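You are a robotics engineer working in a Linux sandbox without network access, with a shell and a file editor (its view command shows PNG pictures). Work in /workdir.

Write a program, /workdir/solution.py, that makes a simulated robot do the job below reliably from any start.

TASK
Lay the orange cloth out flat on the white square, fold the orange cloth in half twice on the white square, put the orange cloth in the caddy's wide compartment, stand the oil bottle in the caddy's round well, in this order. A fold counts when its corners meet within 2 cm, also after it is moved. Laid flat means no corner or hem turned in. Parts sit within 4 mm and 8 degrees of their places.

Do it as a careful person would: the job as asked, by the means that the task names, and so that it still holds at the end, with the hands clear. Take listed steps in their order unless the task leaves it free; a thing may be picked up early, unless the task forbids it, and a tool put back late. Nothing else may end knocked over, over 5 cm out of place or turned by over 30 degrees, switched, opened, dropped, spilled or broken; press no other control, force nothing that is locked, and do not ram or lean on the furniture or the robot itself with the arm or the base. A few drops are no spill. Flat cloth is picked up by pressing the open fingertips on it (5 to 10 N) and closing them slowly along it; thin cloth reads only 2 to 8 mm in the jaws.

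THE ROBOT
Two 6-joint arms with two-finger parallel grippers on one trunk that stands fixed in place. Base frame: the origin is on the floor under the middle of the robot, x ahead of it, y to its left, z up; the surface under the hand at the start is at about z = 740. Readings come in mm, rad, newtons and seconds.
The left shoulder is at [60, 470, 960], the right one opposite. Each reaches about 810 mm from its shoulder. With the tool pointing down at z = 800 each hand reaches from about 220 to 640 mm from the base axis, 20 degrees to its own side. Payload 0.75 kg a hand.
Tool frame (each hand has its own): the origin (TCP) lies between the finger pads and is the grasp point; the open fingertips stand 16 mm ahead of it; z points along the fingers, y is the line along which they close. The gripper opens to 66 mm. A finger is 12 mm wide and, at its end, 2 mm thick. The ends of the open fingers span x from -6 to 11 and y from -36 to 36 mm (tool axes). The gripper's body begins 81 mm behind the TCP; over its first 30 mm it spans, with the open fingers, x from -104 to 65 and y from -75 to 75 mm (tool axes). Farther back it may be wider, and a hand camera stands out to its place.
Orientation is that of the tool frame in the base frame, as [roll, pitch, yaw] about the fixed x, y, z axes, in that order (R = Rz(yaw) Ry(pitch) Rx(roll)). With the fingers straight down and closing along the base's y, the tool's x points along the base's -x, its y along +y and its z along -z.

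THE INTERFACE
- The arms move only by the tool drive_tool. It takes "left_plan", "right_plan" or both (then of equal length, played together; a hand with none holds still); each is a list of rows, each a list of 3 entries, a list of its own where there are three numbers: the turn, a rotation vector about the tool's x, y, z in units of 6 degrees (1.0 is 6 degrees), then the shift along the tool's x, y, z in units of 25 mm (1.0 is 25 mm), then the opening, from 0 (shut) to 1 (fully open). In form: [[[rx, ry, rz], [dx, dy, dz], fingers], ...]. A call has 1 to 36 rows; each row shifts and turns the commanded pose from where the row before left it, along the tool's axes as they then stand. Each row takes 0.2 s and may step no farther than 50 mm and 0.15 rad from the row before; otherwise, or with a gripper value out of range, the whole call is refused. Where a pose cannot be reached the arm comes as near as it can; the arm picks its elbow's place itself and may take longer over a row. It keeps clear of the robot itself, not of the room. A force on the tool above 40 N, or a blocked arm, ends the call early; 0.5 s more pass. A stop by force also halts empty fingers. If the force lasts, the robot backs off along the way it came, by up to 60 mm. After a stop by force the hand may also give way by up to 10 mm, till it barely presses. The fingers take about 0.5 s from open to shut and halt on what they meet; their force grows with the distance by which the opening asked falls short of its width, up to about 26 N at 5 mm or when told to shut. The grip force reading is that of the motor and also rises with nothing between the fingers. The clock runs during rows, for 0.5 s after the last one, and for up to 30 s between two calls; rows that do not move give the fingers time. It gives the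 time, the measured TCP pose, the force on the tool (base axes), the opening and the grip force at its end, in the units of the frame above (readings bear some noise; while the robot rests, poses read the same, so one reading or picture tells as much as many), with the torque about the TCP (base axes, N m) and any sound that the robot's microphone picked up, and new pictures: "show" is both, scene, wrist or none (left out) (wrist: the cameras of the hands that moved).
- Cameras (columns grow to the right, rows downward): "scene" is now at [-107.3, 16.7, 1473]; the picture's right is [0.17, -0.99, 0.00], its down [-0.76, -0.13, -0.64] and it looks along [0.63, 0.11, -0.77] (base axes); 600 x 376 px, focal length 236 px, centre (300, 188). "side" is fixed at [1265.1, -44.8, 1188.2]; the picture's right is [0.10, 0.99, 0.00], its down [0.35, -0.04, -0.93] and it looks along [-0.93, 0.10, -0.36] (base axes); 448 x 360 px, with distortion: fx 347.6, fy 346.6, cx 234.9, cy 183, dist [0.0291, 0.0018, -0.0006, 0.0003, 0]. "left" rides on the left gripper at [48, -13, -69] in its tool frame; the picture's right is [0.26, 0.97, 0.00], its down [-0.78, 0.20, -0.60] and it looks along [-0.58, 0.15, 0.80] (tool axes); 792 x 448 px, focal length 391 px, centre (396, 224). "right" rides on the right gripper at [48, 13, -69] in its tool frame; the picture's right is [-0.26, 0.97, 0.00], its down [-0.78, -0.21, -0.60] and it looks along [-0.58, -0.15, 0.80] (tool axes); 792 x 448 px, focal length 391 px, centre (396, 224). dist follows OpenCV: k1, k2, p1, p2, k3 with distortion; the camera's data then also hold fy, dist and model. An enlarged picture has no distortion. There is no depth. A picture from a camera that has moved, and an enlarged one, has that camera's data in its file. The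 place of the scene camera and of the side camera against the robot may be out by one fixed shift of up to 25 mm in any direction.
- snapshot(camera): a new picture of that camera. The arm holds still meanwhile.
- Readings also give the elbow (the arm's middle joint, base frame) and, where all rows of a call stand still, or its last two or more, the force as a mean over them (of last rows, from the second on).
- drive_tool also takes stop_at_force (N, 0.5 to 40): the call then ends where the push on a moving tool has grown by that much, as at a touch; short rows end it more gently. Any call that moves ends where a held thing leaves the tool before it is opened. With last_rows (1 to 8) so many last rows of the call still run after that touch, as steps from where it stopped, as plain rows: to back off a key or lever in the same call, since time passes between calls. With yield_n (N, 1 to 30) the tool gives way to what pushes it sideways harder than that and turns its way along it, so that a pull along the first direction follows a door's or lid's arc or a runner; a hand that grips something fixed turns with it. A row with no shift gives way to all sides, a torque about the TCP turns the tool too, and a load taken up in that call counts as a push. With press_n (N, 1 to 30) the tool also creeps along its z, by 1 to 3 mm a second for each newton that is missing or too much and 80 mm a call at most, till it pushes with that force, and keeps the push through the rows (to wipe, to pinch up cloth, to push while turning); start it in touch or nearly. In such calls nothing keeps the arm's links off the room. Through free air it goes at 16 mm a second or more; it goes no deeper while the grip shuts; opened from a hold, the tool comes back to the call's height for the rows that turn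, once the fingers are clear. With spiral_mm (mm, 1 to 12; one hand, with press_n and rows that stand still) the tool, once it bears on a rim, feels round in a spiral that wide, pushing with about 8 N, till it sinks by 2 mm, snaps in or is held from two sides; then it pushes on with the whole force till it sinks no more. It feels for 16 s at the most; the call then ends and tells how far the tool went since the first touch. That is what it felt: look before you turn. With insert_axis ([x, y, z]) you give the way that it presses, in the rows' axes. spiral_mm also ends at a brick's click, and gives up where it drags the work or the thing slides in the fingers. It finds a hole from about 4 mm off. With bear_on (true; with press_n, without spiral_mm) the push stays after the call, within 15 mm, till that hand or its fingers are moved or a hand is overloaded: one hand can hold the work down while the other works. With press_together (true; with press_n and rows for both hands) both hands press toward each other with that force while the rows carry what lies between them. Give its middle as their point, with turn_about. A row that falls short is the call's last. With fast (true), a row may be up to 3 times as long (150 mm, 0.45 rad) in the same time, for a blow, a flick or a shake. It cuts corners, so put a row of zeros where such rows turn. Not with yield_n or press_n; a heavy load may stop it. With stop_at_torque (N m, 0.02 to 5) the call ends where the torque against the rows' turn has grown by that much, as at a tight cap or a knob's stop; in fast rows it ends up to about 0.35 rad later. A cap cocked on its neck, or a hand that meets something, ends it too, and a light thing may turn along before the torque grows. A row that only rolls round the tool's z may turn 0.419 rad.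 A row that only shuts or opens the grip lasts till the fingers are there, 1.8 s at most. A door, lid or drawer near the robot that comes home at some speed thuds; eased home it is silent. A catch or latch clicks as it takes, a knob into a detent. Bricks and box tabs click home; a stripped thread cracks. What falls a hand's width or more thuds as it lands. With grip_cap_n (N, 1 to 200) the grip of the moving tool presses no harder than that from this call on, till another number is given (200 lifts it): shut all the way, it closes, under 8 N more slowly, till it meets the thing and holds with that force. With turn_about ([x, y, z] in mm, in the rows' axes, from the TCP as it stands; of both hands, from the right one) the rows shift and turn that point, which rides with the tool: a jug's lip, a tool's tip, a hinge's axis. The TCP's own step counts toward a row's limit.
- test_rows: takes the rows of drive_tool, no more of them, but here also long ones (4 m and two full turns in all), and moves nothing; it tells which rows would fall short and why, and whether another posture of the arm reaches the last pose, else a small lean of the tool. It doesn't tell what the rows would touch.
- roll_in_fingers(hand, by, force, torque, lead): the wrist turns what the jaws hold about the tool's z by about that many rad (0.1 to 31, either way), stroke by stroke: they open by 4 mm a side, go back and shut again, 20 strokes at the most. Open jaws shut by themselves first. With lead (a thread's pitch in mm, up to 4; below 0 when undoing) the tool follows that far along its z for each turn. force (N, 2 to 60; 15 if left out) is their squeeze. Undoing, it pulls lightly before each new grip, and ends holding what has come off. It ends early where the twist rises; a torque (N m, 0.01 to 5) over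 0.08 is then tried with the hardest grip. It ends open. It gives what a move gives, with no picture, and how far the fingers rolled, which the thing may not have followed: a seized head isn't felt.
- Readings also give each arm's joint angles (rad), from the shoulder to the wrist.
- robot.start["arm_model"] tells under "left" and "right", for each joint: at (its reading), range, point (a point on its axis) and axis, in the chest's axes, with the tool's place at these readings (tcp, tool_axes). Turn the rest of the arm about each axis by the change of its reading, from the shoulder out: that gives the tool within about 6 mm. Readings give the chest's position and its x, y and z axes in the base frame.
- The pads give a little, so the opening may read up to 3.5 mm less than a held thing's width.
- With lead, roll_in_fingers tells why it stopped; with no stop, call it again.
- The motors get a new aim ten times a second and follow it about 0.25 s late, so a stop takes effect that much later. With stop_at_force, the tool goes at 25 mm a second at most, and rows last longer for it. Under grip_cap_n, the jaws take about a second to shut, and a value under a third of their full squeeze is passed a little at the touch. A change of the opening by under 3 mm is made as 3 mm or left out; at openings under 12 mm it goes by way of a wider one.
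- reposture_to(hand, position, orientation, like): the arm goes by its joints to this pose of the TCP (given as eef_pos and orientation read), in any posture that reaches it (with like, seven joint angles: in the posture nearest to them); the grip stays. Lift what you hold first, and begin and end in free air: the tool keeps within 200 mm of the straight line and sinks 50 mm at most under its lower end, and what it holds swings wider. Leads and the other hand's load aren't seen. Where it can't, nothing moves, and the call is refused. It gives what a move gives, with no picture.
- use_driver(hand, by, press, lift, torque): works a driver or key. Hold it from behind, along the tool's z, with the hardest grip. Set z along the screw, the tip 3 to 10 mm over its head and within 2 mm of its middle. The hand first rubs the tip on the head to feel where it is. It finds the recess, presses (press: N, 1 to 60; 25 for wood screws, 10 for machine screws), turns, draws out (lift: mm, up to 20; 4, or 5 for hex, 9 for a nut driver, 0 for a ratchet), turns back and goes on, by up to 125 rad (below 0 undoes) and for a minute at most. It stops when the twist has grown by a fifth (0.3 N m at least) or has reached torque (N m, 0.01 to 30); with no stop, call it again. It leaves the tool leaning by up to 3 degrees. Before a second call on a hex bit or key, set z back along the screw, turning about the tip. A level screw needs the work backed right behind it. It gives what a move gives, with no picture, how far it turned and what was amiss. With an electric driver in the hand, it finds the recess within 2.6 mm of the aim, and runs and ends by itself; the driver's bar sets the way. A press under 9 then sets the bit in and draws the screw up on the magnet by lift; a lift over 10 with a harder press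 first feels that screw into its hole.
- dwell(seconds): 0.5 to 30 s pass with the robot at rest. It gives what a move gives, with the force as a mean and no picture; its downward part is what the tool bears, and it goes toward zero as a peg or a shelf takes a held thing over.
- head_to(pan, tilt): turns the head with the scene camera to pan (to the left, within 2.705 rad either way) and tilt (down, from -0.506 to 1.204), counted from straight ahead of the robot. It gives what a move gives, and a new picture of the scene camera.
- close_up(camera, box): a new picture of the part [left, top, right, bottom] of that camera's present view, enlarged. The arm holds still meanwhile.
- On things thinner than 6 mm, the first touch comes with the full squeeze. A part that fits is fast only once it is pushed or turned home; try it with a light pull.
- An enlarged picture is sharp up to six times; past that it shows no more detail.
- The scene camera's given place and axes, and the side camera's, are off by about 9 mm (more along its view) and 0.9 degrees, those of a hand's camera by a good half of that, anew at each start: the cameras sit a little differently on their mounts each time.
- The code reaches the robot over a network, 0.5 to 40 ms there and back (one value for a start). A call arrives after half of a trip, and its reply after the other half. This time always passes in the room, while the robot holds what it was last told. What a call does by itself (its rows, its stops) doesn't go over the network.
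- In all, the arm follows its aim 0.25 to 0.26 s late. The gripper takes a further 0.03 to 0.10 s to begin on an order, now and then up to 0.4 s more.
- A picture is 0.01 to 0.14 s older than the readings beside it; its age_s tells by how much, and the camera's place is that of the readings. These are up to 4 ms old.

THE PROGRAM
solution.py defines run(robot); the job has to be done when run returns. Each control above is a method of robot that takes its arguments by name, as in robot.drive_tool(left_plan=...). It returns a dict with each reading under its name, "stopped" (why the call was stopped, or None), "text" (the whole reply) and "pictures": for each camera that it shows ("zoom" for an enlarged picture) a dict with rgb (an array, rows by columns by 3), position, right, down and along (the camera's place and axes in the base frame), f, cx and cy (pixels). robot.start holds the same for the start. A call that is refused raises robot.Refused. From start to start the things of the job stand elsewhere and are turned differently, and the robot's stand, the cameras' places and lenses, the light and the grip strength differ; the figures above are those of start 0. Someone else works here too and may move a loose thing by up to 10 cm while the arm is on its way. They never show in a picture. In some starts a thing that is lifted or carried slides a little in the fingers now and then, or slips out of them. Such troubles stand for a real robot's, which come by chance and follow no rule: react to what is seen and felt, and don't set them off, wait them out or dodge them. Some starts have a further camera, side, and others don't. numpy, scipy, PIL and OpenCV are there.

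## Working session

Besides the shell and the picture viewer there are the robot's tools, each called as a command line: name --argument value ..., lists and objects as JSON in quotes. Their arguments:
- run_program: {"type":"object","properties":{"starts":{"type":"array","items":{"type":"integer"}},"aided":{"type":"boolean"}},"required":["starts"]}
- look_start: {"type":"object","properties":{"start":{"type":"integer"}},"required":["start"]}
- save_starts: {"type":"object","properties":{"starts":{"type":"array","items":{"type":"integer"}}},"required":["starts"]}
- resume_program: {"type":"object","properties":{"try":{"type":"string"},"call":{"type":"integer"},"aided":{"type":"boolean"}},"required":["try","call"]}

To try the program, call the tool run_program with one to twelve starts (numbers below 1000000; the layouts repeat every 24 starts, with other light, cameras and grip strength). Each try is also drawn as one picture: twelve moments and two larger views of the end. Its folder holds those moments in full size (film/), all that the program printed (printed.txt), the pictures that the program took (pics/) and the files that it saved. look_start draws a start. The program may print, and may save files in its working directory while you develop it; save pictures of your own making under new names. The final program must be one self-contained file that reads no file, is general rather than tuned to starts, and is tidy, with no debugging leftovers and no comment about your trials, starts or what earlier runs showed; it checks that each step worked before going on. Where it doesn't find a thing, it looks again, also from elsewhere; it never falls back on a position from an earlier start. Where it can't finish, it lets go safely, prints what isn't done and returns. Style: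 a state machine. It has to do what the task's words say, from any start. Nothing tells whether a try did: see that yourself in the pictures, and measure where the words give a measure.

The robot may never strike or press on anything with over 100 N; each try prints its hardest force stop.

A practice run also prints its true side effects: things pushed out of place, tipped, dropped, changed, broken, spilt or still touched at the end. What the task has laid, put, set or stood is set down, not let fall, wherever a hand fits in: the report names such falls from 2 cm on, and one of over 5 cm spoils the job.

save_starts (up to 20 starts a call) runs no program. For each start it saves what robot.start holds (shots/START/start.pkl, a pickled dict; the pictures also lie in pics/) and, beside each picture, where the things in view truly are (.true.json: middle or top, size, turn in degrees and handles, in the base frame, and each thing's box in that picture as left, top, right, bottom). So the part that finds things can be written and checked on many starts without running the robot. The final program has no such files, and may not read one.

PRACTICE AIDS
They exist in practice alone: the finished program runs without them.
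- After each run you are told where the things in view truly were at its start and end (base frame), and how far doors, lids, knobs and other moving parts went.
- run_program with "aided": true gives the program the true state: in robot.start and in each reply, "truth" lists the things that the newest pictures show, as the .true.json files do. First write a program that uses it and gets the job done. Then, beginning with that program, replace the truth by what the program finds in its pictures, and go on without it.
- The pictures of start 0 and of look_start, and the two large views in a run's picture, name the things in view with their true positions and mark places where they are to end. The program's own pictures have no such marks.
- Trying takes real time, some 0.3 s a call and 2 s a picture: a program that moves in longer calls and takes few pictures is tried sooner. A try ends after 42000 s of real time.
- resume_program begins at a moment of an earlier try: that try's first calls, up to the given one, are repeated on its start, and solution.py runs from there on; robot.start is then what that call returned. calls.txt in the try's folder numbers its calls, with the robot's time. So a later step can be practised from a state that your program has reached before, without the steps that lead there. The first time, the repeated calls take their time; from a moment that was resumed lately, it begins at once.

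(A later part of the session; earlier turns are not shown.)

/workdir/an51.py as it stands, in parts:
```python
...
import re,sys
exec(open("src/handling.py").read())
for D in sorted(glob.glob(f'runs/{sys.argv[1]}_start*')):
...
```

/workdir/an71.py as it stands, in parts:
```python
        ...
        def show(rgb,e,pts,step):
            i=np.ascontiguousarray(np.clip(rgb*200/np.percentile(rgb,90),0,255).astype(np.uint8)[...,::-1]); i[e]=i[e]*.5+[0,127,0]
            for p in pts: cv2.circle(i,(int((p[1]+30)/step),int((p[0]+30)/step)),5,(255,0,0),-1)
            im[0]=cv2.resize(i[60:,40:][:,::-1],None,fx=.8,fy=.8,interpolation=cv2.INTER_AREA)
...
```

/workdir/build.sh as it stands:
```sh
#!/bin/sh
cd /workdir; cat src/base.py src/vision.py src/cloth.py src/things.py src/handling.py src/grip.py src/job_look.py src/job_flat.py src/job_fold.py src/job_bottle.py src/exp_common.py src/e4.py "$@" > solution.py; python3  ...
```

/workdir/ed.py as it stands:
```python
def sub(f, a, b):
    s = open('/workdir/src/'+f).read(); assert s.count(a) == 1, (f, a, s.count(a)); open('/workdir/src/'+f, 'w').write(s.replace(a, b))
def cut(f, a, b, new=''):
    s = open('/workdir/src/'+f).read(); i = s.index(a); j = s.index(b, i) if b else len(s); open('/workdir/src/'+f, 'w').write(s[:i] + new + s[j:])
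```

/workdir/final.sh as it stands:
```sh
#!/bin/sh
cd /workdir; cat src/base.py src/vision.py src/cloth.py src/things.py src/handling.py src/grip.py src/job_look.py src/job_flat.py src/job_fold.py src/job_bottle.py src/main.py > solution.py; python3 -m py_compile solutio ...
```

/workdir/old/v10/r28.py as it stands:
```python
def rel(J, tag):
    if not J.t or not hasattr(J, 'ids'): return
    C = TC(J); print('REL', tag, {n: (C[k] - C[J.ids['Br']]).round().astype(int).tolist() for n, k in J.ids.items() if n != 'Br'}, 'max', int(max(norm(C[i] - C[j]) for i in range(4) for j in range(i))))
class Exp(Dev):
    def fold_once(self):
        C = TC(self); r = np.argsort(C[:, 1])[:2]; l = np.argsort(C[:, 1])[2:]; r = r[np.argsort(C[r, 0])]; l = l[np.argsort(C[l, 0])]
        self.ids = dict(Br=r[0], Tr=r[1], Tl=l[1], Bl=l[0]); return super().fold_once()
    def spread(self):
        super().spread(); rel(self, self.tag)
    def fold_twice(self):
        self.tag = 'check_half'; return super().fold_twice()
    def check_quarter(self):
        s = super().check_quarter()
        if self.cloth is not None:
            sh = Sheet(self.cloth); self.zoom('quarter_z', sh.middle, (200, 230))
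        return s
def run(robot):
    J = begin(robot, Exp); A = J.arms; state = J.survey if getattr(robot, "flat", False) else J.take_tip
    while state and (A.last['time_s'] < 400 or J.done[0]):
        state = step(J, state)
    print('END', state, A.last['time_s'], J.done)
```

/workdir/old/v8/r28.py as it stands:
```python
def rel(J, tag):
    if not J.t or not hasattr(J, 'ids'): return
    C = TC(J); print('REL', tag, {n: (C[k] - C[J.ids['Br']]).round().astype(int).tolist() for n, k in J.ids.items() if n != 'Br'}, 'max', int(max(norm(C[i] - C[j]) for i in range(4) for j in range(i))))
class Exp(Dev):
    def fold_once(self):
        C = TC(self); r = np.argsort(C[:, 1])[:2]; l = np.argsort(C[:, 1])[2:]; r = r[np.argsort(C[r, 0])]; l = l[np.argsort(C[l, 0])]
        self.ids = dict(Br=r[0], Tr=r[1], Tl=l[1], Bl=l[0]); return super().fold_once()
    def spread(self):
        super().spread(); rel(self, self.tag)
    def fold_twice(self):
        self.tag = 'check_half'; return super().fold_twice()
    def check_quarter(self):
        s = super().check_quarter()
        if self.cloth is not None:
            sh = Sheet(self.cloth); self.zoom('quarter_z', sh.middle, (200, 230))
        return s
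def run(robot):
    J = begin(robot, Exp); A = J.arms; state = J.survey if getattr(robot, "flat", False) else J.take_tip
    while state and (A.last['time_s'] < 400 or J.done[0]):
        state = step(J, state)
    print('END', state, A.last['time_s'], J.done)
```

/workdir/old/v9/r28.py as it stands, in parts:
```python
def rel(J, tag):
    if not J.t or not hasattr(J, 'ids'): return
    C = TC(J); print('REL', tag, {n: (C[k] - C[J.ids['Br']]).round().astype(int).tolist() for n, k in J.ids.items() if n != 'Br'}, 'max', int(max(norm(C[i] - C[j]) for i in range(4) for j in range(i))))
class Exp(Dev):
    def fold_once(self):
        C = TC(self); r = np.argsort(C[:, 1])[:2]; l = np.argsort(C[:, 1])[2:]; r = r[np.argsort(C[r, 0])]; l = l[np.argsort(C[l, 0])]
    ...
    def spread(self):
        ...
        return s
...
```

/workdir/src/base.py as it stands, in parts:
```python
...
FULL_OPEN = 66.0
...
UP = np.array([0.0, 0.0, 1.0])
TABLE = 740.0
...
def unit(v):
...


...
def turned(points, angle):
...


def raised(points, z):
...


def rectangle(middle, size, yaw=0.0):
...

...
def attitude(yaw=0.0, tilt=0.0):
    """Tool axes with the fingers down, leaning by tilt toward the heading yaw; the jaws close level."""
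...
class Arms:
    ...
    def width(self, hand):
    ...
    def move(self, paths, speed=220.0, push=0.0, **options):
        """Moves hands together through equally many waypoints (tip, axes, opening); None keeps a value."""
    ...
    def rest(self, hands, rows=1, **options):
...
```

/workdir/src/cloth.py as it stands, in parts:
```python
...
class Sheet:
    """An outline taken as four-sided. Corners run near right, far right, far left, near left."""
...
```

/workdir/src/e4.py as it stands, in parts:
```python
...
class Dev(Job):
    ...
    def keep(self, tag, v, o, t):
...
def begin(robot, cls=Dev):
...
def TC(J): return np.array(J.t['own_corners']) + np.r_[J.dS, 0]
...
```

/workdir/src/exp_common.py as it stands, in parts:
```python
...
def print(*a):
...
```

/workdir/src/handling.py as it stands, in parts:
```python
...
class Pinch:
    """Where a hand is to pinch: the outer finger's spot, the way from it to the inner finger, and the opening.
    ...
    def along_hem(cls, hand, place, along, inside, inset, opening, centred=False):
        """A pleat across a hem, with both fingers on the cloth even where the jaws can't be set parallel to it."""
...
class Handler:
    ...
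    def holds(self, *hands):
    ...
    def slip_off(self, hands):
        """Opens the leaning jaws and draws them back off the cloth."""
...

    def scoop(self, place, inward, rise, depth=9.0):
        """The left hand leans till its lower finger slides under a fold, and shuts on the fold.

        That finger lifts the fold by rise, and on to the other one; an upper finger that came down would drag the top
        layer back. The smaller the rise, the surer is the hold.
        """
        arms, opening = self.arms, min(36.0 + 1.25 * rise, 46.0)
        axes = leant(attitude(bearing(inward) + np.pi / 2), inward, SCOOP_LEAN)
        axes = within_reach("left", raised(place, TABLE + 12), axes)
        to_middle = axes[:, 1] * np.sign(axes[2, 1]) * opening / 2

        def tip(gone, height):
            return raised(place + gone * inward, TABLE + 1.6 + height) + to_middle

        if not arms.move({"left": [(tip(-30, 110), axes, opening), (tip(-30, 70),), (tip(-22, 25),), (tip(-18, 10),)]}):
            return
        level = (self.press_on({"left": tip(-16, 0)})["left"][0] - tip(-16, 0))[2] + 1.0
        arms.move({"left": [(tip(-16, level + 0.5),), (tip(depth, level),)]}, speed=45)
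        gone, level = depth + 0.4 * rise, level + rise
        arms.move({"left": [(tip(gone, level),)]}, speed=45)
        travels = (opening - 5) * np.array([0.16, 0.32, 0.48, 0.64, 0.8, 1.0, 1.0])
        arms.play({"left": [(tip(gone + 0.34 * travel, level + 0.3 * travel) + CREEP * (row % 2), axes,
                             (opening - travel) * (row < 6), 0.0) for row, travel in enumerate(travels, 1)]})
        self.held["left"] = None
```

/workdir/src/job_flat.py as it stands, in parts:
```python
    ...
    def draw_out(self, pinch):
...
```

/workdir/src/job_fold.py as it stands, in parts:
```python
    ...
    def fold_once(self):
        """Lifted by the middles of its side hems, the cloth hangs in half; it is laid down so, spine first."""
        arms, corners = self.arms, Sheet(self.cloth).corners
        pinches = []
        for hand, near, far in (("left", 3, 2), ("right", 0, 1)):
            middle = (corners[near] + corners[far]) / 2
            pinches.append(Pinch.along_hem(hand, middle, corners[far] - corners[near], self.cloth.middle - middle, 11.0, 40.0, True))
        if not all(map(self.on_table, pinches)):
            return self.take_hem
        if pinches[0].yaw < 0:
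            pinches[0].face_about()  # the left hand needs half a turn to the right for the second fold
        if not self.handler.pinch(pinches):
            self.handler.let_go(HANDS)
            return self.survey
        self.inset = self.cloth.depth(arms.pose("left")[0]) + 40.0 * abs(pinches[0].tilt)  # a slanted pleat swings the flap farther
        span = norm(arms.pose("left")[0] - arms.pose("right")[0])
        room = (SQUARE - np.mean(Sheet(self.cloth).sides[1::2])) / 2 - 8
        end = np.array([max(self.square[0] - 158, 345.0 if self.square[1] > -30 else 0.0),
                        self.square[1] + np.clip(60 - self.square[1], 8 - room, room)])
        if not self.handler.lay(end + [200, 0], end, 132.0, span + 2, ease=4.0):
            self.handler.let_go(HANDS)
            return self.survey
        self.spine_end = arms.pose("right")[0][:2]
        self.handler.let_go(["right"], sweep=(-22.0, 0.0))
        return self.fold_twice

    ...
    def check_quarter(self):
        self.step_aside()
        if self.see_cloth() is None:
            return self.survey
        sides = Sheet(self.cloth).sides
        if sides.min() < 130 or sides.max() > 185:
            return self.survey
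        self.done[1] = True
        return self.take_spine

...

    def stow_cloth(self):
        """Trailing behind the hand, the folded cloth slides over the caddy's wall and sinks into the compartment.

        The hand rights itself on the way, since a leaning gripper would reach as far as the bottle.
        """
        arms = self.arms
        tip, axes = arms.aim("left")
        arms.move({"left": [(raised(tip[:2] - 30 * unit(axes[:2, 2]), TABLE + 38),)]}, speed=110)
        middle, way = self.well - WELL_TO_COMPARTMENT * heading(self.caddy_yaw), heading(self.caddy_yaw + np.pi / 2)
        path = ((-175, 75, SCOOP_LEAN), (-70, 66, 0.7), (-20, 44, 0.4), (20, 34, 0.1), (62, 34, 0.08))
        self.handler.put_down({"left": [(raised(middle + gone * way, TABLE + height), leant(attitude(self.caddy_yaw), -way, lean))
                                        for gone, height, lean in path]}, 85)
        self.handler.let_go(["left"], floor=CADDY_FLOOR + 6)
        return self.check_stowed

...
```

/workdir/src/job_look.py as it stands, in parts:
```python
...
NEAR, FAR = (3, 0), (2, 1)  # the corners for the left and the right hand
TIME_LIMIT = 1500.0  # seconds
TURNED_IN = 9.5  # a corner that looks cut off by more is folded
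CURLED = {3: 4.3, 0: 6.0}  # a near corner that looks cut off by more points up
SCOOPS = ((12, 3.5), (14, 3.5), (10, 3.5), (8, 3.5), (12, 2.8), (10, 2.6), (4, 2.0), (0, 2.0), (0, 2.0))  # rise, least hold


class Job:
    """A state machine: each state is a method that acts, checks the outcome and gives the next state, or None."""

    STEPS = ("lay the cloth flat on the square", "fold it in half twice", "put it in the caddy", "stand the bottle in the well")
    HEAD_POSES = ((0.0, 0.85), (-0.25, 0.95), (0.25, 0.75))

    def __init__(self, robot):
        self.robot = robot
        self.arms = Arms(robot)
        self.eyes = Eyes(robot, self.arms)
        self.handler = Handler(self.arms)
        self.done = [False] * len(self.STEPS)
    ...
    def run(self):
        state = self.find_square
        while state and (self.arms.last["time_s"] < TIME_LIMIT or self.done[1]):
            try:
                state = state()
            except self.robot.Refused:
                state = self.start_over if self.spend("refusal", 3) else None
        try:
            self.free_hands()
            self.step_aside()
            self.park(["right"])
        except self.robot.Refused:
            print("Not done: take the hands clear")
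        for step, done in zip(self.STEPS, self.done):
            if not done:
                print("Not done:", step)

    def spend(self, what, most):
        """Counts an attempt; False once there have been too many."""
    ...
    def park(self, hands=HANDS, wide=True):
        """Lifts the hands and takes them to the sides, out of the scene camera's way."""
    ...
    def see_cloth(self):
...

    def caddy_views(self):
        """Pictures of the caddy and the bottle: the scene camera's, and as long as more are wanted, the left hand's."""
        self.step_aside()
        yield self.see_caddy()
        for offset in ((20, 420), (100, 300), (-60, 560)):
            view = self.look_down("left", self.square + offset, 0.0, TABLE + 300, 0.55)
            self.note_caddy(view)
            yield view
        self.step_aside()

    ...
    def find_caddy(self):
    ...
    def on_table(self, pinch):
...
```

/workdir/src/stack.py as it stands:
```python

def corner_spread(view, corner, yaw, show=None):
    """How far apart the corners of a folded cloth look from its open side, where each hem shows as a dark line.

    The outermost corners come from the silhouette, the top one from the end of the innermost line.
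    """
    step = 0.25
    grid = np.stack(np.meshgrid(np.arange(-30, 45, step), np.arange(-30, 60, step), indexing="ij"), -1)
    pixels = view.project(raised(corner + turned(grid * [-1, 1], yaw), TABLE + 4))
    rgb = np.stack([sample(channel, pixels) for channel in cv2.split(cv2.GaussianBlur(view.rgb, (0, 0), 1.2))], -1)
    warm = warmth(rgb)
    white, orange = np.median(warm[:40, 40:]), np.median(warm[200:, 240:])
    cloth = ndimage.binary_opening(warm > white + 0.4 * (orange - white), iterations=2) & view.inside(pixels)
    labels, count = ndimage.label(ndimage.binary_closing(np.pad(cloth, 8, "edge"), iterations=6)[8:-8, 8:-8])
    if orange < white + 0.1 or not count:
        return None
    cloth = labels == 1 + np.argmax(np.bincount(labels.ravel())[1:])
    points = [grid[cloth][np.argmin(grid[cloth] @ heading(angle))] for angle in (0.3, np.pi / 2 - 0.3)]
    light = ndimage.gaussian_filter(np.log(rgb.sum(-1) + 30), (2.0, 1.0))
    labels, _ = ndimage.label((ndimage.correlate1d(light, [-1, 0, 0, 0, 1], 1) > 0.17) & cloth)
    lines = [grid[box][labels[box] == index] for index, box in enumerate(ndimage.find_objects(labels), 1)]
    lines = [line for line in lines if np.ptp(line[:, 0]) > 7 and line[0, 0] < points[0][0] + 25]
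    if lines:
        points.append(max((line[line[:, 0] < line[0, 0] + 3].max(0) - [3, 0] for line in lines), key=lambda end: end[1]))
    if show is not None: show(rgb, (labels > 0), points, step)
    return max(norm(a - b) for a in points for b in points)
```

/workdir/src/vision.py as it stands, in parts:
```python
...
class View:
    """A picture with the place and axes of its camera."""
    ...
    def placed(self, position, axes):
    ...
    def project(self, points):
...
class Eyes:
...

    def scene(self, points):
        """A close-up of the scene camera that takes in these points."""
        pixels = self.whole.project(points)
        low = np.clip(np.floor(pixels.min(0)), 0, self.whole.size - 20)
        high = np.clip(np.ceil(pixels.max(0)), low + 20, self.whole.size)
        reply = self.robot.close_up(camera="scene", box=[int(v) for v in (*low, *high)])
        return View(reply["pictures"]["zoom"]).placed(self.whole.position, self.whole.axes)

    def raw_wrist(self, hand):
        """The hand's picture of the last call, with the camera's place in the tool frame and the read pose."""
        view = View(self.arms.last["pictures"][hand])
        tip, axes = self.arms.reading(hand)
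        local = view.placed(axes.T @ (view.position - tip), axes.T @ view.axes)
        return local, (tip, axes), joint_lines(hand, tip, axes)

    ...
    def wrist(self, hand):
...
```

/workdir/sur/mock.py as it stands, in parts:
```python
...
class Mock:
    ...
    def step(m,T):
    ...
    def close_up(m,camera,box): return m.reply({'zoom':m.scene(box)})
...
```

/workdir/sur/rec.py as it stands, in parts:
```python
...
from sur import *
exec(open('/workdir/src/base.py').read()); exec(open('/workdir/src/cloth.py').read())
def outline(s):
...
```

```bash
cd /workdir; cat an69.py; python3 an69.py 056 057 060 061 2>&1 | tail -60
```

```text
# an69.py RUNS: fold-1 pleat placement vs the strip's offsets
import re,glob,sys,numpy as np
rows=[]
for r in sys.argv[1:]:
    for D in sorted(glob.glob(f'runs/{r}_start*/')):
        L=open(D+'log.txt').read()
        for m in re.finditer(r'## fold_once',L):
            pre=L[:m.start()]; post=L[m.end():]; nx=post.find('## pat_c'); post=post[:nx]
            h=re.search(r'REL check_half (\{.*?\})',post)
            if not h or '## survey' in post: continue
            h=eval(h.group(1)); lk=re.findall(r'LOOK (\d+) survey area \S+ (\[\[.*?\]\])',pre)[-1]; dS=np.array(re.search(r'dS \[(.*?)\]',L).group(1).split(),float)
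            C=np.array(eval(lk[1]),float)[:,:2]+dS+.5; o=np.argsort(C[:,1]); R,Lf=C[o[:2]],C[o[2:]]
            sh=re.findall(r'shut_on<pinch.*?\| l \[(.*?)\].*? w(\S+) \| r \[(.*?)\].*? w(\S+)',post)
            if len(sh)!=1: print(D,'re-pinch'); continue
            sh=sh[0]; pl,pr=np.array(sh[0].split(),float),np.array(sh[2].split(),float)
            w=re.findall(r'lay<fold_once.*? w(\S+) \| r .*? w(\S+)',post)[-1]; P=eval(re.search(r'PINCH (.*)',post).group(1))
            tl,tr=(float(p[2].split()[3]) for p in P); al,ar=(float(p[2].split()[5]) for p in P)
            el=pl[0]-Lf[:,0].mean(); er=pr[0]-R[:,0].mean(); xl=h['Tl'][0]-h['Bl'][0]; xr=h['Tr'][0]; y=(h['Tr'][1]+h['Tl'][1]-h['Bl'][1])/2
            rows.append((f'{r}/{D[14:-1]}/{lk[0]}',el,xl,float(sh[1]),float(w[0]),tl,al,np.ptp(Lf[:,0]),er,xr,float(sh[3]),float(w[1]),tr,ar,np.ptp(R[:,0]),y))
rows.sort(key=lambda r:r[-1])
for r in rows: print('%-11s L e%5.1f x%4d w%4.1f %3.1f t%5.2f a%.2f len%4d | R e%5.1f x%4d w%4.1f %3.1f t%5.2f a%.2f len%4d | y%5.1f'%r)
A=np.array([r[1:] for r in rows]); print('corr y vs el-er',np.corrcoef(A[:,-1],A[:,0]-A[:,7])[0,1],'sd',A[:,0].std(),A[:,7].std(),A[:,-1].std(), 'mean',A[:,0].mean(),A[:,7].mean())
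061/71/56   L e  3.3 x  -1 w 3.1 2.7 t-0.24 a0.00 len 289 | R e  1.5 x -18 w 2.9 2.1 t 0.30 a0.00 len 288 | y-18.5
061/62/65   L e  2.1 x   2 w 3.0 2.3 t-0.00 a0.00 len 288 | R e -8.5 x  48 w 4.6 2.3 t 0.00 a0.00 len 289 | y-14.5
061/63/40   L e  5.8 x  -9 w 2.7 2.7 t-0.00 a0.00 len 302 | R e -1.0 x  15 w 2.9 2.7 t 0.00 a0.00 len 312 | y-13.0
061/64/15   L e -2.3 x   5 w 2.7 2.7 t-0.00 a0.00 len 316 | R e  3.1 x -15 w 3.9 2.8 t 0.18 a0.00 len 317 | y -9.0
061/60/53   L e  3.1 x  -5 w 3.8 2.2 t-0.22 a0.00 len 278 | R e -0.4 x   4 w 2.2 2.1 t 0.20 a0.00 len 293 | y -8.5
056/28/20   L e  1.4 x   4 w 8.4 2.2 t-0.00 a0.00 len 294 | R e -0.6 x   8 w 4.3 2.2 t 0.00 a0.00 len 309 | y -7.5
057/45/29   L e  4.1 x   3 w 4.2 2.2 t-0.00 a0.00 len 311 | R e  2.0 x  19 w 2.9 2.6 t 0.00 a0.00 len 308 | y -7.0
061/62/36   L e -0.6 x   0 w 3.0 2.7 t-0.00 a0.00 len 288 | R e  2.9 x   0 w 3.0 2.7 t 0.00 a0.00 len 284 | y -7.0
061/71/16   L e -1.2 x   2 w 3.6 2.7 t-0.24 a0.00 len 295 | R e  5.1 x   0 w 3.4 2.9 t 0.26 a0.00 len 290 | y -7.0
056/34/33   L e -0.3 x  -1 w 2.9 2.6 t-0.34 a0.00 len 294 | R e -2.2 x  21 w 2.9 2.6 t 0.36 a0.00 len 296 | y -6.5
057/47/14   L e  1.1 x  -2 w 3.8 2.2 t-0.20 a0.00 len 292 | R e  3.7 x   3 w 3.0 2.8 t 0.30 a0.00 len 297 | y -6.5
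057/32/18   L e -2.0 x   3 w 2.7 2.4 t-0.00 a0.00 len 313 | R e  4.7 x   1 w 2.4 2.4 t 0.00 a0.00 len 306 | y -5.0
060/55/14   L e -0.7 x   3 w 3.1 2.7 t-0.00 a0.00 len 305 | R e -0.5 x   7 w 2.7 2.7 t 0.00 a0.00 len 309 | y -5.0
061/66/16   L e  0.5 x   8 w 2.2 2.2 t-0.34 a0.00 len 312 | R e  2.2 x   0 w 2.6 2.6 t 0.36 a0.00 len 314 | y -5.0
061/67/47   L e  2.6 x   1 w 3.2 2.9 t-0.00 a0.00 len 311 | R e  0.5 x   4 w 3.2 2.9 t 0.00 a0.00 len 308 | y -5.0
057/34/29   L e  0.5 x   3 w 2.9 2.6 t-0.36 a0.10 len 315 | R e -0.6 x   2 w 3.3 2.9 t 0.36 a0.10 len 315 | y -4.5
060/58/10   L e -2.6 x   5 w 2.9 2.9 t-0.34 a0.21 len 310 | R e  2.6 x  -1 w 3.1 2.9 t 0.36 a0.00 len 306 | y -4.5
061/69/28   L e -0.8 x   3 w 2.8 2.8 t-0.00 a0.00 len 294 | R e  1.2 x   2 w 3.5 2.9 t 0.00 a0.00 len 294 | y -4.5
056/45/25   L e -2.0 x   2 w 2.9 2.9 t-0.00 a0.00 len 314 | R e  5.0 x  -1 w 3.2 2.9 t 0.00 a0.00 len 304 | y -4.0
060/54/30   L e  1.7 x   0 w 3.0 2.8 t-0.00 a0.00 len 288 | R e -0.3 x   3 w 3.4 2.8 t 0.00 a0.00 len 290 | y -4.0
061/63/17   L e  0.4 x   5 w 2.9 2.7 t-0.00 a0.00 len 289 | R e -4.1 x   8 w 2.7 2.7 t 0.00 a0.00 len 285 | y -4.0
061/64/47   L e  1.8 x   1 w 3.2 2.8 t-0.00 a0.00 len 310 | R e -0.2 x  -1 w 3.4 2.8 t 0.18 a0.00 len 314 | y -4.0
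056/26/34   L e  0.9 x  -1 w 2.9 2.6 t-0.00 a0.00 len 285 | R e -2.7 x   4 w 2.9 2.6 t 0.12 a0.00 len 291 | y -3.5
060/57/10   L e  1.8 x   3 w 3.4 2.9 t-0.00 a0.00 len 316 | R e -1.2 x  -1 w 2.7 2.3 t 0.18 a0.00 len 314 | y -3.0
056/47/23   L e -0.5 x  -1 w 3.8 2.8 t-0.22 a0.00 len 294 | R e -0.2 x   3 w 2.8 2.8 t 0.28 a0.00 len 297 | y -1.5
061/70/24   L e  1.3 x  15 w 2.8 2.8 t-0.00 a0.00 len 312 | R e  2.2 x   2 w 4.2 2.8 t 0.00 a0.00 len 306 | y  0.0
057/36/15   L e  3.9 x   2 w 2.7 2.5 t-0.30 a0.00 len 316 | R e -5.2 x   9 w 2.8 2.7 t 0.30 a0.10 len 314 | y  0.5
061/61/20   L e  0.9 x   3 w 2.7 2.4 t-0.02 a0.00 len 293 | R e -0.9 x   0 w 3.4 2.7 t 0.10 a0.00 len 289 | y  0.5
057/37/16   L e -1.4 x   3 w 3.8 2.9 t-0.02 a0.00 len 310 | R e -1.0 x   1 w 3.8 2.2 t 0.06 a0.00 len 310 | y  1.0
060/48/27   L e -3.4 x   4 w 2.8 2.8 t-0.00 a0.00 len 308 | R e  1.5 x   2 w 2.8 2.8 t 0.00 a0.00 len 301 | y  1.0
061/60/12   L e  3.0 x   0 w 3.1 2.7 t-0.30 a0.00 len 291 | R e -2.7 x   4 w 2.5 2.5 t 0.36 a0.00 len 294 | y  1.0
056/27/14   L e  4.5 x  13 w 8.6 2.0 t-0.00 a0.00 len 307 | R e -0.8 x   0 w 2.7 2.7 t 0.00 a0.00 len 312 | y  2.0
056/36/17   L e  1.6 x   4 w 2.7 2.7 t-0.32 a0.00 len 297 | R e -1.1 x   6 w 2.7 2.5 t 0.34 a0.00 len 297 | y  2.0
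057/28/14   L e -0.4 x   4 w 8.2 2.2 t-0.00 a0.00 len 311 | R e -3.7 x   2 w 6.0 2.4 t 0.00 a0.00 len 307 | y  2.0
061/62/10   L e -0.1 x   2 w 2.7 2.7 t-0.00 a0.00 len 290 | R e -1.5 x   6 w 3.0 3.0 t 0.00 a0.00 len 290 | y  2.0
061/65/38   L e -1.4 x  10 w 3.0 2.8 t-0.00 a0.00 len 304 | R e -0.1 x   7 w 2.9 2.8 t 0.00 a0.00 len 306 | y  2.0
061/67/10   L e  1.5 x   1 w 3.2 2.9 t-0.00 a0.00 len 312 | R e -1.8 x   8 w 2.2 2.2 t 0.00 a0.00 len 312 | y  2.5
061/70/46   L e -0.7 x   2 w 3.1 2.8 t-0.00 a0.00 len 293 | R e  5.0 x  -9 w 4.2 2.1 t 0.00 a0.00 len 290 | y  2.5
060/51/26   L e  0.2 x   6 w 2.7 2.7 t-0.00 a0.00 len 307 | R e  1.0 x  18 w 3.0 2.7 t 0.00 a0.00 len 302 | y  3.0
057/26/12   L e -2.3 x   3 w 2.6 2.6 t-0.00 a0.00 len 313 | R e  1.1 x   1 w 2.9 2.6 t 0.18 a0.00 len 312 | y  3.5
057/27/10   L e -2.8 x   6 w 3.1 2.7 t-0.00 a0.00 len 290 | R e -2.7 x   7 w 2.3 2.3 t 0.00 a0.00 len 297 | y  3.5
057/25/26   L e -1.1 x   9 w 2.9 2.9 t-0.00 a0.00 len 285 | R e  0.7 x   2 w 4.0 2.9 t 0.00 a0.00 len 291 | y  4.0
057/24/18   L e -1.6 x   6 w 5.0 2.2 t-0.00 a0.00 len 312 | R e  5.3 x   5 w 4.1 2.2 t 0.00 a0.00 len 310 | y  4.5
060/49/20   L e  2.5 x   1 w 4.1 2.9 t-0.00 a0.00 len 300 | R e  2.4 x   6 w 3.0 2.8 t 0.00 a0.00 len 310 | y  4.5
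061/61/40   L e  2.1 x   1 w 3.1 2.7 t-0.00 a0.00 len 310 | R e  5.6 x   4 w 2.4 2.4 t 0.02 a0.00 len 306 | y  5.0
061/66/40   L e  4.6 x   2 w 2.6 2.6 t-0.32 a0.00 len 314 | R e -3.6 x   5 w 2.2 2.2 t 0.32 a0.10 len 313 | y  5.0
060/59/32   L e -1.4 x   2 w 3.0 2.8 t-0.16 a0.00 len 288 | R e  1.9 x  -2 w 2.8 2.8 t 0.00 a0.00 len 288 | y  5.5
061/69/55   L e  0.3 x   3 w 3.0 2.8 t-0.00 a0.00 len 290 | R e  2.0 x   5 w 3.5 2.3 t 0.00 a0.00 len 280 | y  6.0
060/52/25   L e -1.1 x   7 w 3.9 2.7 t-0.00 a0.00 len 308 | R e -0.4 x   7 w 4.3 2.3 t 0.00 a0.00 len 308 | y  6.5
056/33/29   L e  1.9 x   3 w 2.8 2.8 t-0.00 a0.00 len 293 | R e  1.8 x   2 w 2.8 2.8 t 0.16 a0.00 len 289 | y  7.5
060/53/15   L e -1.5 x  63 w 4.7 2.2 t-0.00 a0.00 len 307 | R e -3.2 x   4 w 4.3 2.2 t 0.16 a0.00 len 306 | y  8.5
056/37/38   L e  2.2 x   8 w 2.9 2.6 t-0.26 a0.00 len 297 | R e  6.6 x  -7 w 4.2 2.9 t 0.14 a0.00 len 298 | y 10.5
056/25/22   L e  2.7 x -15 w 4.0 2.9 t-0.00 a0.00 len 287 | R e  2.0 x   2 w 3.2 2.9 t 0.00 a0.00 len 288 | y 11.5
061/65/16   L e  6.7 x  -9 w 3.1 2.8 t-0.00 a0.00 len 306 | R e  2.0 x   4 w 2.3 2.3 t 0.00 a0.00 len 309 | y 12.0
056/24/21   L e  2.7 x  29 w 2.3 1.3 t-0.00 a0.00 len 290 | R e -0.2 x   4 w 3.2 2.9 t 0.00 a0.00 len 292 | y 12.5
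061/68/32   L e  5.2 x  17 w 4.3 2.7 t-0.00 a0.00 len 311 | R e  8.8 x -10 w 3.1 2.7 t 0.22 a0.00 len 296 | y 14.0
corr y vs el-er -0.1283541775782828 sd 2.305449815554619 3.098252881603971 6.758498051961497 mean 0.8339285714285651 0.5892857142857092
```

```bash
cd /workdir; mkdir -p old/v12b; cp src/*.py old/v12b/; cat > /tmp/e.py <<'EOF'
from ed import *
s=open('/workdir/src/stack.py').read()
s=s.replace(', show=None','').replace("    if show is not None: show(rgb, (labels > 0), points, step)\n","")
open('/workdir/src/cloth.py','a').write(s)
cut('vision.py','    def scene(self, points):','    def raw_wrist','''    def close_up(self, camera, whole, points):
        """The part of a camera's view that takes in these points, enlarged."""
        pixels = whole.project(points)
        low = np.clip(np.floor(pixels.min(0)), 0, whole.size - 20)
        high = np.clip(np.ceil(pixels.max(0)), low + 20, whole.size)
        reply = self.robot.close_up(camera=camera, box=[int(v) for v in (*low, *high)])
        return View(reply["pictures"]["zoom"]).placed(whole.position, whole.axes)

    def scene(self, points):
        return self.close_up("scene", self.whole, points)

''')
sub('job_look.py','TIME_LIMIT = 1500.0  # seconds\n','TIME_LIMIT, REFOLD_LIMIT = 2200.0, 1400.0  # seconds\nCORNERS_MEET = 22.0\n')
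cut('job_look.py','SCOOPS =','\n\n\nclass Job','''SCOOPS = ((16, 12, 3.3, 7.5), (19, 10, 3.3, 7.5), (13, 12, 3.3, 7.5), (22, 8, 3.0, 9.0),
          (16, 4, 2.0, 14.0), (22, 0, 2.0, 14.0), (28, 0, 2.0, 14.0))  # depth, rise, thinnest and thickest hold''')
sub('job_look.py','''    def caddy_views(self):''','''    def look_beside(self, place):
        """The right hand's close-up of a place on the table, from low on its right."""
        tip = raised(place - [0, 55], TABLE + 25)
        self.arms.move({"right": [(tip + 85 * UP, attitude(np.pi / 2), FULL_OPEN), (tip,)]})
        self.arms.rest(["right"], show="wrist")
        view = self.eyes.close_up("right", self.eyes.wrist("right"), raised(rectangle(place + [-7, 17], (90, 100)), TABLE))
        self.park(["right"])
        return view

    def caddy_views(self):''')
sub('job_look.py','''(self.arms.last["time_s"] < TIME_LIMIT or self.done[1])''','''(self.arms.last["time_s"] < TIME_LIMIT or self.done[0])''')
sub('job_fold.py','''            middle = (corners[near] + corners[far]) / 2
            pinches.append(Pinch.along_hem(hand, middle, corners[far] - corners[near], self.cloth.middle - middle, 11.0, 40.0, True))
''','''            along = unit(corners[far] - corners[near])
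            middle = (corners[near] + corners[far]) / 2 - 2.5 * along  # a longer near half would swing aside
            pinches.append(Pinch.along_hem(hand, middle, along, self.cloth.middle - middle, 11.0, 40.0, True))
''')
cut('job_fold.py','        self.done[1] = True\n','    def stow_cloth','''        return self.check_corners

    def check_corners(self):
        sheet = Sheet(self.cloth)
        spread = corner_spread(self.look_beside(sheet.corners[1]), sheet.corners[1], sheet.yaw)
        self.done[1] = spread is None or spread < CORNERS_MEET
        return self.take_spine if self.done[1] or self.arms.last["time_s"] > REFOLD_LIMIT else self.shake_out

    def shake_out(self):
        """A fold that has missed is undone by a pleat of its top corner, to be made anew."""
        self.done = [False] * len(self.STEPS)
        self.spent["lay"] = self.spent["short"] = 0
        if self.see_cloth() is None:
            return self.survey
        sheet = Sheet(self.cloth)
        pinch = Pinch("right", sheet.corners[1] + 24 * sheet.inward[1], sheet.inward[1], 46.0)
        return self.draw_out(pinch) if self.on_table(pinch) else self.take_tip

    def take_spine(self):
        """The left hand takes the middle of the last fold, which faces the caddy and wraps all the layers."""
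        if not self.find_caddy():
            return None
        if not self.spend("spine", len(SCOOPS)):
            return self.shake_out
        corners = Sheet(self.cloth).corners
        depth, rise, thinnest, thickest = SCOOPS[self.spent["spine"] - 1]
        self.handler.scoop(corners[2:].mean(0), turned(unit(corners[2] - corners[3]), -np.pi / 2), depth, rise)
        if self.handler.holds("left") and thinnest < self.arms.width("left") < thickest:
            return self.stow_cloth
        self.handler.slip_off(["left"])
        return self.check_quarter

''')
sub('handling.py','def scoop(self, place, inward, rise, depth=9.0):','def scoop(self, place, inward, depth, rise):')
EOF
python3 - < /tmp/e.py; grep -n "62, 34" src/job_fold.py; python3 an56.py 057 060 061 2>&1 | tail -40; head -5 an56.py
```

```text
106:        path = ((-175, 75, SCOOP_LEAN), (-70, 66, 0.7), (-20, 44, 0.4), (20, 34, 0.1), (62, 34, 0.08))
061 62 3 hem  a0.99/0.96 cuts [0, 6, 1, 5] z [0, 1, 1, 0] sides [295, 303, 292, 305] wav2 mid [-51, -15]
061 62 4 FOLD a1.01/0.97 cuts [5, 0, 1, 1] z [6, 9, 12, 1] sides [296, 305, 294, 308] wav2 mid [-11, -5]
061 62 5 hem  a0.98/0.95 cuts [5, 6, 5, 10] z [6, 0, 0, 0] sides [296, 309, 283, 304] wav2 mid [-46, -7]
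061 62 6 FOLD a0.99/0.96 cuts [6, 2, 1, 2] z [13, 0, 8, 5] sides [282, 301, 289, 309] wav5 mid [-11, -13]
061 63 2 hem  a1.01/0.97 cuts [1, 0, 0, 5] z [7, 5, 11, 8] sides [284, 308, 286, 310] wav3 mid [12, -16]
061 63 3 FOLD a1.01/0.97 cuts [3, 0, 4, 1] z [0, 6, 0, 0] sides [285, 307, 296, 310] wav3 mid [40, -5]
061 63 4 hem  a0.92/0.90 cuts [13, 7, 1, 6] z [0, 0, 6, 0] sides [284, 289, 298, 269] wav10 mid [27, -11]
061 63 5 FOLD a1.03/0.99 cuts [8, 0, 3, 2] z [11, 5, 20, 0] sides [311, 292, 317, 296] wav2 mid [23, -9]
061 64 2 hem  a1.01/0.97 cuts [4, 0, 3, 8] z [10, 2, 0, 11] sides [305, 283, 312, 295] wav2 mid [-100, -14]
061 64 3 FOLD a1.03/1.00 cuts [0, 2, 4, 2] z [0, 0, 0, 2] sides [312, 296, 314, 291] wav2 mid [-20, -18]
061 64 5 FOLD a1.01/0.99 cuts [3, 4, 9, 4] z [5, 0, 0, 11] sides [313, 294, 307, 287] wav2 mid [-22, -20]
061 65 1 hem  a1.00/0.96 cuts [6, 0, 3, 1] z [8, 6, 6, 0] sides [315, 284, 297, 290] wav4 mid [-44, -7]
061 65 2 FOLD a1.02/0.98 cuts [1, 3, 0, 3] z [0, 7, 11, 0] sides [312, 294, 307, 292] wav4 mid [-13, -13]
061 65 3 hem  a0.96/0.94 cuts [4, 3, -1, 3] z [0, 5, 4, 2] sides [268, 288, 314, 292] wav8 mid [-40, -27]
061 65 4 FOLD a1.01/0.97 cuts [4, 4, 4, 2] z [2, 0, 0, 5] sides [314, 286, 307, 293] wav3 mid [-8, -28]
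061 66 1 hem  a1.00/0.98 cuts [5, 1, 1, 5] z [6, 2, 0, 5] sides [311, 283, 307, 288] wav8 mid [-126, 7]
061 66 2 FOLD a1.03/1.00 cuts [1, 9, 6, 3] z [0, 0, 2, 4] sides [317, 293, 314, 291] wav2 mid [-22, -6]
061 66 3 FOLD a1.02/0.99 cuts [4, 2, 6, 4] z [5, 0, 0, 6] sides [316, 293, 322, 292] wav2 mid [-22, -13]
061 67 1 FOLD a1.02/0.99 cuts [3, 1, 1, 3] z [8, 3, 9, 3] sides [312, 296, 315, 290] wav1 mid [-20, -2]
061 67 3 hem  a0.96/0.94 cuts [3, 1, 2, 9] z [16, 6, 1, 0] sides [284, 288, 298, 278] wav4 mid [-39, -5]
061 67 4 FOLD a1.02/0.99 cuts [2, 3, 1, 2] z [0, 1, 8, 0] sides [322, 288, 316, 295] wav6 mid [-23, -1]
061 68 1 hem  a0.93/0.90 cuts [7, 2, 28, 5] z [5, 12, 1, 1] sides [288, 298, 320, 273] wav13 mid [-100, -29]
061 68 2 hem  a1.01/0.96 cuts [2, 0, 3, 12] z [0, 24, 10, 19] sides [323, 288, 310, 294] wav7 mid [-11, -36]
061 68 3 hem  a1.01/0.98 cuts [8, 0, 1, 4] z [0, 8, 11, 0] sides [297, 289, 322, 292] wav6 mid [-32, -6]
061 68 4 hem  a1.02/0.97 cuts [1, 28, 0, 2] z [0, 6, 10, 0] sides [326, 291, 309, 296] wav4 mid [-16, -31]
061 68 5 hem  a1.01/0.97 cuts [13, -1, 2, 2] z [0, 0, 7, 0] sides [307, 288, 319, 292] wav3 mid [-33, -15]
061 68 6 FOLD a1.02/0.97 cuts [1, 1, 0, 3] z [0, 22, 6, 2] sides [321, 289, 315, 293] wav6 mid [-19, -27]
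061 69 1 hem  a0.99/0.96 cuts [3, 2, 1, 11] z [5, 0, 6, 0] sides [307, 287, 297, 275] wav4 mid [44, 17]
061 69 2 hem  a1.01/0.98 cuts [6, 0, 1, 3] z [8, 6, 11, 0] sides [316, 281, 309, 291] wav5 mid [45, -6]
061 69 3 hem  a1.00/0.98 cuts [2, 3, 0, 20] z [4, 0, 9, 0] sides [309, 288, 301, 284] wav3 mid [27, -1]
061 69 4 hem  a1.01/0.97 cuts [2, 1, 0, 7] z [0, 12, 7, 13] sides [294, 305, 293, 311] wav3 mid [49, -15]
061 69 5 FOLD a1.02/1.00 cuts [3, -1, 0, 1] z [0, 8, 6, 3] sides [293, 309, 289, 318] wav3 mid [22, -14]
061 69 6 FOLD a0.98/0.96 cuts [2, 1, 1, 2] z [0, 7, 5, 2] sides [280, 313, 289, 300] wav3 mid [26, -17]
061 70 2 FOLD a1.02/0.99 cuts [5, 2, 0, 3] z [6, 9, 4, 3] sides [319, 291, 316, 295] wav4 mid [-20, -6]
061 70 4 FOLD a1.02/0.97 cuts [1, 2, -1, 3] z [0, 7, 12, 3] sides [298, 308, 291, 316] wav3 mid [-20, -14]
061 71 1 hem  a0.91/0.89 cuts [7, 2, 1, 12] z [14, 0, 0, 10] sides [250, 313, 294, 291] wav7 mid [-126, -6]
061 71 2 hem  a0.93/0.91 cuts [1, 7, 3, 8] z [0, 0, 2, 8] sides [269, 313, 294, 298] wav8 mid [-117, -8]
061 71 3 FOLD a1.02/0.99 cuts [4, 6, 4, 0] z [9, 0, 6, 0] sides [300, 313, 295, 313] wav4 mid [-23, -15]
061 71 5 hem  a0.99/0.96 cuts [1, 2, 0, 10] z [6, 6, 3, 0] sides [283, 300, 289, 310] wav3 mid [-145, -30]
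061 71 6 FOLD a1.02/0.99 cuts [1, 6, 2, 3] z [5, 0, 11, 0] sides [287, 311, 288, 313] wav1 mid [-22, -14]
# an56.py RUNS: why a spread cloth was laid again
from lib import *
import re
for run in sys.argv[1:]:
  for D in sorted(glob.glob(f'runs/{run}_start*/')):
```

```bash
cd /workdir; sed -i 's/(62, 34, 0.08)/(55, 34, 0.08)/' src/job_fold.py
cat > src/r44.py <<'EOF'
class Exp5(Exp):
    def look_beside(self, place):
        v = super().look_beside(place); self.keep('corner_w0', v, None, self.t); print('   SEEN', corner_spread(v, place, Sheet(self.cloth).yaw)); return v
    def check_quarter(self):
        return Dev.check_quarter(self)
    def check_stowed(self):
        s = super().check_stowed(); A = self.arms
        if self.done[2] and self.t:
            K = TC(self)[:, :2].mean(0)
            for n, (back, h, tilt) in enumerate(((52, 52, 0.0), (30, 55, -0.25))):
                tip = raised(K - [0, back], TABLE + h)
                A.move({'left': [(raised(tip, TABLE + 190), attitude(np.pi / 2, tilt), FULL_OPEN)] * (n == 0) + [(tip, attitude(np.pi / 2, tilt))]}); A.rest(['left'], show='wrist')
                self.keep(f'caddy_w{n}', self.eyes.close_up('left', self.eyes.wrist('left'), raised(rectangle(K + [-7, 12], (110, 120)), TABLE)), None, self.t)
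        return s
def run(robot):
    J = begin(robot, Exp5); A = J.arms; state = J.survey if getattr(robot, "flat", False) else J.take_tip
    while state and (A.last['time_s'] < 520 or J.done[0]):
        state = step(J, state)
    print('END', state, A.last['time_s'], J.done)
EOF
./build.sh src/r28.py src/r44.py; timeout 280 python3 sur/mock.py 3 flat 2>&1 | tail -5; grep "^##\|SEEN" sur/out3/log.txt | tail -20
```

```text
## take_tail 290.7999999999934 call 175
## drop_anchor 290.7999999999934 call 177
## take_tip 292.69999999999334 call 178
## take_tail 309.3999999999926 call 188
## drop_anchor 309.3999999999926 call 190
## take_tip 311.2999999999925 call 191
## take_tail 327.99999999999176 call 201
## take_apex 343.4999999999911 call 211
## lay_toward 351.29999999999075 call 217
## survey 380.0999999999893 call 224
## take_hem 383.9999999999891 call 227
## lay_away 391.09999999998877 call 230
## survey 400.09999999998837 call 235
## take_hem 402.59999999998826 call 238
## lay_away 408.499999999988 call 241
## survey 419.6999999999875 call 246
## take_tip 423.99999999998727 call 249
## take_tail 443.29999999998637 call 259
## take_apex 458.5999999999857 call 269
## lay_toward 466.59999999998536 call 275
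```

```bash
cd /workdir; grep "^##\|SEEN" sur/out3/log.txt | head -24; cat sur/mock.py | head -60
```

```text
## find_square 0 call 2
## survey 1.9 call 4
## smooth_corners 3.800000000000001 call 7
## survey 10.0 call 11
## fold_once 11.699999999999996 call 14
## fold_twice 26.299999999999958 call 23
## pat_corner 37.6 call 28
## check_quarter 51.80000000000016 call 36
## survey 51.80000000000016 call 38
## take_tip 54.100000000000186 call 41
## take_tail 71.20000000000037 call 51
## drop_anchor 71.20000000000037 call 53
## take_tip 73.10000000000039 call 54
## take_tail 90.40000000000059 call 64
## drop_anchor 90.40000000000059 call 66
## take_tip 92.30000000000061 call 67
## take_tail 109.0000000000008 call 77
## take_apex 124.30000000000096 call 87
## lay_toward 131.3000000000009 call 93
## survey 159.49999999999946 call 100
## take_tip 163.39999999999927 call 103
## take_tail 180.09999999999852 call 113
## take_apex 195.39999999999785 call 123
## lay_toward 202.79999999999754 call 129
# local mock of the robot interface (my own stand-in physics), for smoke tests only
import sys, os; sys.path.insert(0,'/workdir/sur')
from rec import *
Z=np.array([0,0,740.])
class Refused(Exception): pass
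class Mock:
    Refused=Refused
    def __init__(m,seed,S=None,flat=False):
        rng=m.rng=np.random.default_rng(seed); m.S=np.array(S or [(450,60),(500,10),(500,110),(400,10),(600,10),(500,-90),(550,60)][seed%7],float)
        s=m.s=Sim(tc=.01,n=14,young=3e3,visc=1.5,mu=.8,mut=.8)
        if not flat: heap(s,rng)
        to=m.S if flat else np.array([m.S[0]-40,m.S[1]-370]); s.d.qpos.reshape(-1,3)[:,:2]+=(to-s.P[:,:2].mean(0))/1000; mujoco.mj_forward(s.m,s.d)
        m.t=0; m.idle=0; m.cmd={h:(np.array([300+rng.uniform(0,30),SIDE[h]*200,1050.]),attitude()) for h in HANDS}; m.w={h:66. for h in HANDS}; m.held={h:False for h in HANDS}; m.open={h:[] for h in HANDS}
        m.pan,m.tilt=0,.85; m.start=m.reply({'scene':m.scene()}); m.calls=0
    def scene(m,box=(0,0,600,376)):
        t=m.tilt; l,tp,r,b=box; k=min(600/(r-l),376/(b-tp)); W,H=int((r-l)*k),int((b-tp)*k)
        return m.render(np.array([-107,0,1473.]),np.array([0,-1,0.]),np.array([-np.sin(t),0,-np.cos(t)]),np.array([np.cos(t),0,-np.sin(t)]),236*k,(300-l)*k,(188-tp)*k,W,H)
    def wrist(m,h):
        p,R=m.cmd[h]; g=SIDE[h]; B=np.array([[.26*g,.97,0],[-.78,.2*g,-.6],[-.58,.15*g,.8]]); u,_,v=np.linalg.svd(B); B=u@v@R.T
        return m.render(p+R@[48,-13*g,-69],*B,391,396,224,792,448)
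    def render(m,pos,right,down,along,f,cx,cy,W,H):
        B=np.array([right,down,along]); im=np.full((H,W,3),120,np.uint8)
        def poly(P,c,n=1):
            P=np.concatenate([np.linspace(a,b,n,endpoint=False) for a,b in zip(P,np.roll(P,-1,0))]) if n>1 else P
            Q=(P-pos)@B.T; Q=Q[Q[:,2]>15]
            if len(Q)>2: cv2.fillConvexPoly(im,cv2.convexHull(((Q[:,:2]/Q[:,2:]*f+[cx-.5,cy-.5])*8).astype(np.int32)),c,cv2.LINE_AA,3)
        poly(raised(rectangle(m.S+[30,60],(760,1300)),740),(160,135,110),30); poly(raised(rectangle(m.S,380),740),(195,195,195),30)
        P=m.s.P+Z; T=P[m.s.tri]; n=np.cross(T[:,1]-T[:,0],T[:,2]-T[:,0]); n=np.abs(n[:,2])/np.linalg.norm(n,axis=1)
        for k in np.argsort(-np.linalg.norm(T.mean(1)-pos,axis=1)): poly(T[k],(np.array([175,115,50])*(.75+.25*n[k])).tolist())
        poly(raised(rectangle(np.array([50,0.]),(244,1200)),833),(60,60,70),30)
        return dict(rgb=im,position=pos,right=right,down=down,along=along,f=f,cx=cx,cy=cy)
    def reply(m,pics=None,text=''):
        r=dict(time_s=m.t,stopped=None,text=text,pictures=pics or {})
        for h in HANDS:
            p,R=m.cmd[h]; p=p+max(0,740.5+9*norm(R[:2,2])-(p+16*R[:,2])[2])*UP
            r.update({h+'_eef_pos':p.tolist(),h+'_orientation':Rotation.from_matrix(R).as_euler('xyz').tolist(),h+'_contact_force':[0,0,0],h+'_grip_width':max(m.w[h],2.*m.held[h]),h+'_grip_force':0,h+'_joint angles':[0]*7})
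        r['truth']=[dict(name='orange cloth',own_corners=(m.s.corners()+Z).round().tolist(),lies_open=round(outline(m.s).area/9e4,2) if pics else 0,top_z=round(m.s.P[:,2].max()+740)),dict(name='white square',top=[*m.S,740])]
        return r
    def tip(m,h): p,R=m.cmd[h]; t=p+16*R[:,2]-Z; t[2]=max(t[2],1); return t
    def step(m,T):
        m.t+=T; g={h[0]:(m.tip(h)+m.off[h],) for h in HANDS if m.held[h]}; m.idle=0 if g else m.idle+T
        if m.idle<1: m.s.go(T,**g)
    off={}
    def drive_tool(m,left_plan=None,right_plan=None,show=None,fast=False,**o):
        plans={h:p for h,p in (('left',left_plan),('right',right_plan)) if p is not None}; n={len(p) for p in plans.values()}; text=''; m.calls+=1
        assert len(n)==1 and 1<=min(n)<=36
        for k in range(min(n)):
            for h,p in plans.items():
                r,d,f=p[k]; r=np.radians(6)*np.array(r); d=25*np.array(d); assert 0<=f<=1 and norm(r)<=.15*(1+2*fast) and norm(d)<=50*(1+2*fast)
                P,R=m.cmd[h]; P,R=P+R@d,R@spin(r); tip=P+16*R[:,2]
                if extension(h,tip,R)>596: text='out of reach'; print('MOCK out of reach',h,tip.round()); break
                if abs(wrist_bend(h,tip,R))<.12: print('MOCK singular',h,tip.round())
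                m.cmd[h]=(P,R); w=f*66
                if w>12: m.open[h]=(m.open[h]+[(m.tip(h),w)] if w<m.w[h] else [(m.tip(h),w)])[-5:]
                if w<8 and m.w[h]>=8:
                    c,ww=m.open[h][0] if m.open[h] else (m.tip(h),20); q=(m.s.P-raised(c,m.tip(h)[2]))@R; cost=np.maximum(np.abs(q[:,0])/13,np.abs(q[:,1])/(ww/2+5))+(q[:,2]>14)*9+(q[:,2]<-60)*9
                    idx=np.flatnonzero(cost<max(1,min(cost.min()+.01,1.4)))
                    if len(idx):
                        m.s.grab(h[0],idx); m.held[h]=True; m.off[h]=2*UP; E=m.s.e0+'lr'.index(h[0])*m.s.n**2+idx; m.s.m.eq_data[E,3:6]*=.5
                if w>=8 and m.held[h]: m.s.drop(h[0]); m.held[h]=False
```

```bash
cd /workdir; cat > /tmp/force.py <<'EOF'
_cq = Exp5.check_quarter
def cq(self):
    _cq(self); return self.check_corners
cq.__name__='check_quarter'; Exp5.check_quarter = cq
def run(robot):
    J = begin(robot, Exp5); state = J.survey
    while state != J.check_corners: state = step(J, state)
    state = step(J, state); print(state)
    J.well = J.square + [101, 330]; J.find_caddy = lambda: True
    step(J, J.take_spine); J.done[2] = True; J.see_cloth(); Dev.check_stowed = lambda s: None; step(J, J.check_stowed); step(J, J.shake_out); print('fine')
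EOF
./build.sh src/r28.py src/r44.py /tmp/force.py; timeout 280 python3 sur/mock.py 3 flat 2>&1 | tail -5; grep "^##\|SEEN\|fine" sur/out3/log.txt | tail -20; ./build.sh src/r28.py src/r44.py
```

```text
done 3 90.50000000000057 43
## find_square 0 call 2
## survey 1.9 call 4
## smooth_corners 3.800000000000001 call 7
## survey 10.0 call 11
## fold_once 11.699999999999996 call 14
## fold_twice 26.299999999999958 call 23
## pat_corner 37.6 call 28
## check_quarter 51.80000000000016 call 36
## check_corners 51.80000000000016 call 38
   SEEN 1.5811388300841898
## take_spine 58.30000000000023 call 42
## check_stowed 69.70000000000034 call 50
## shake_out 75.5000000000004 call 56
fine
```

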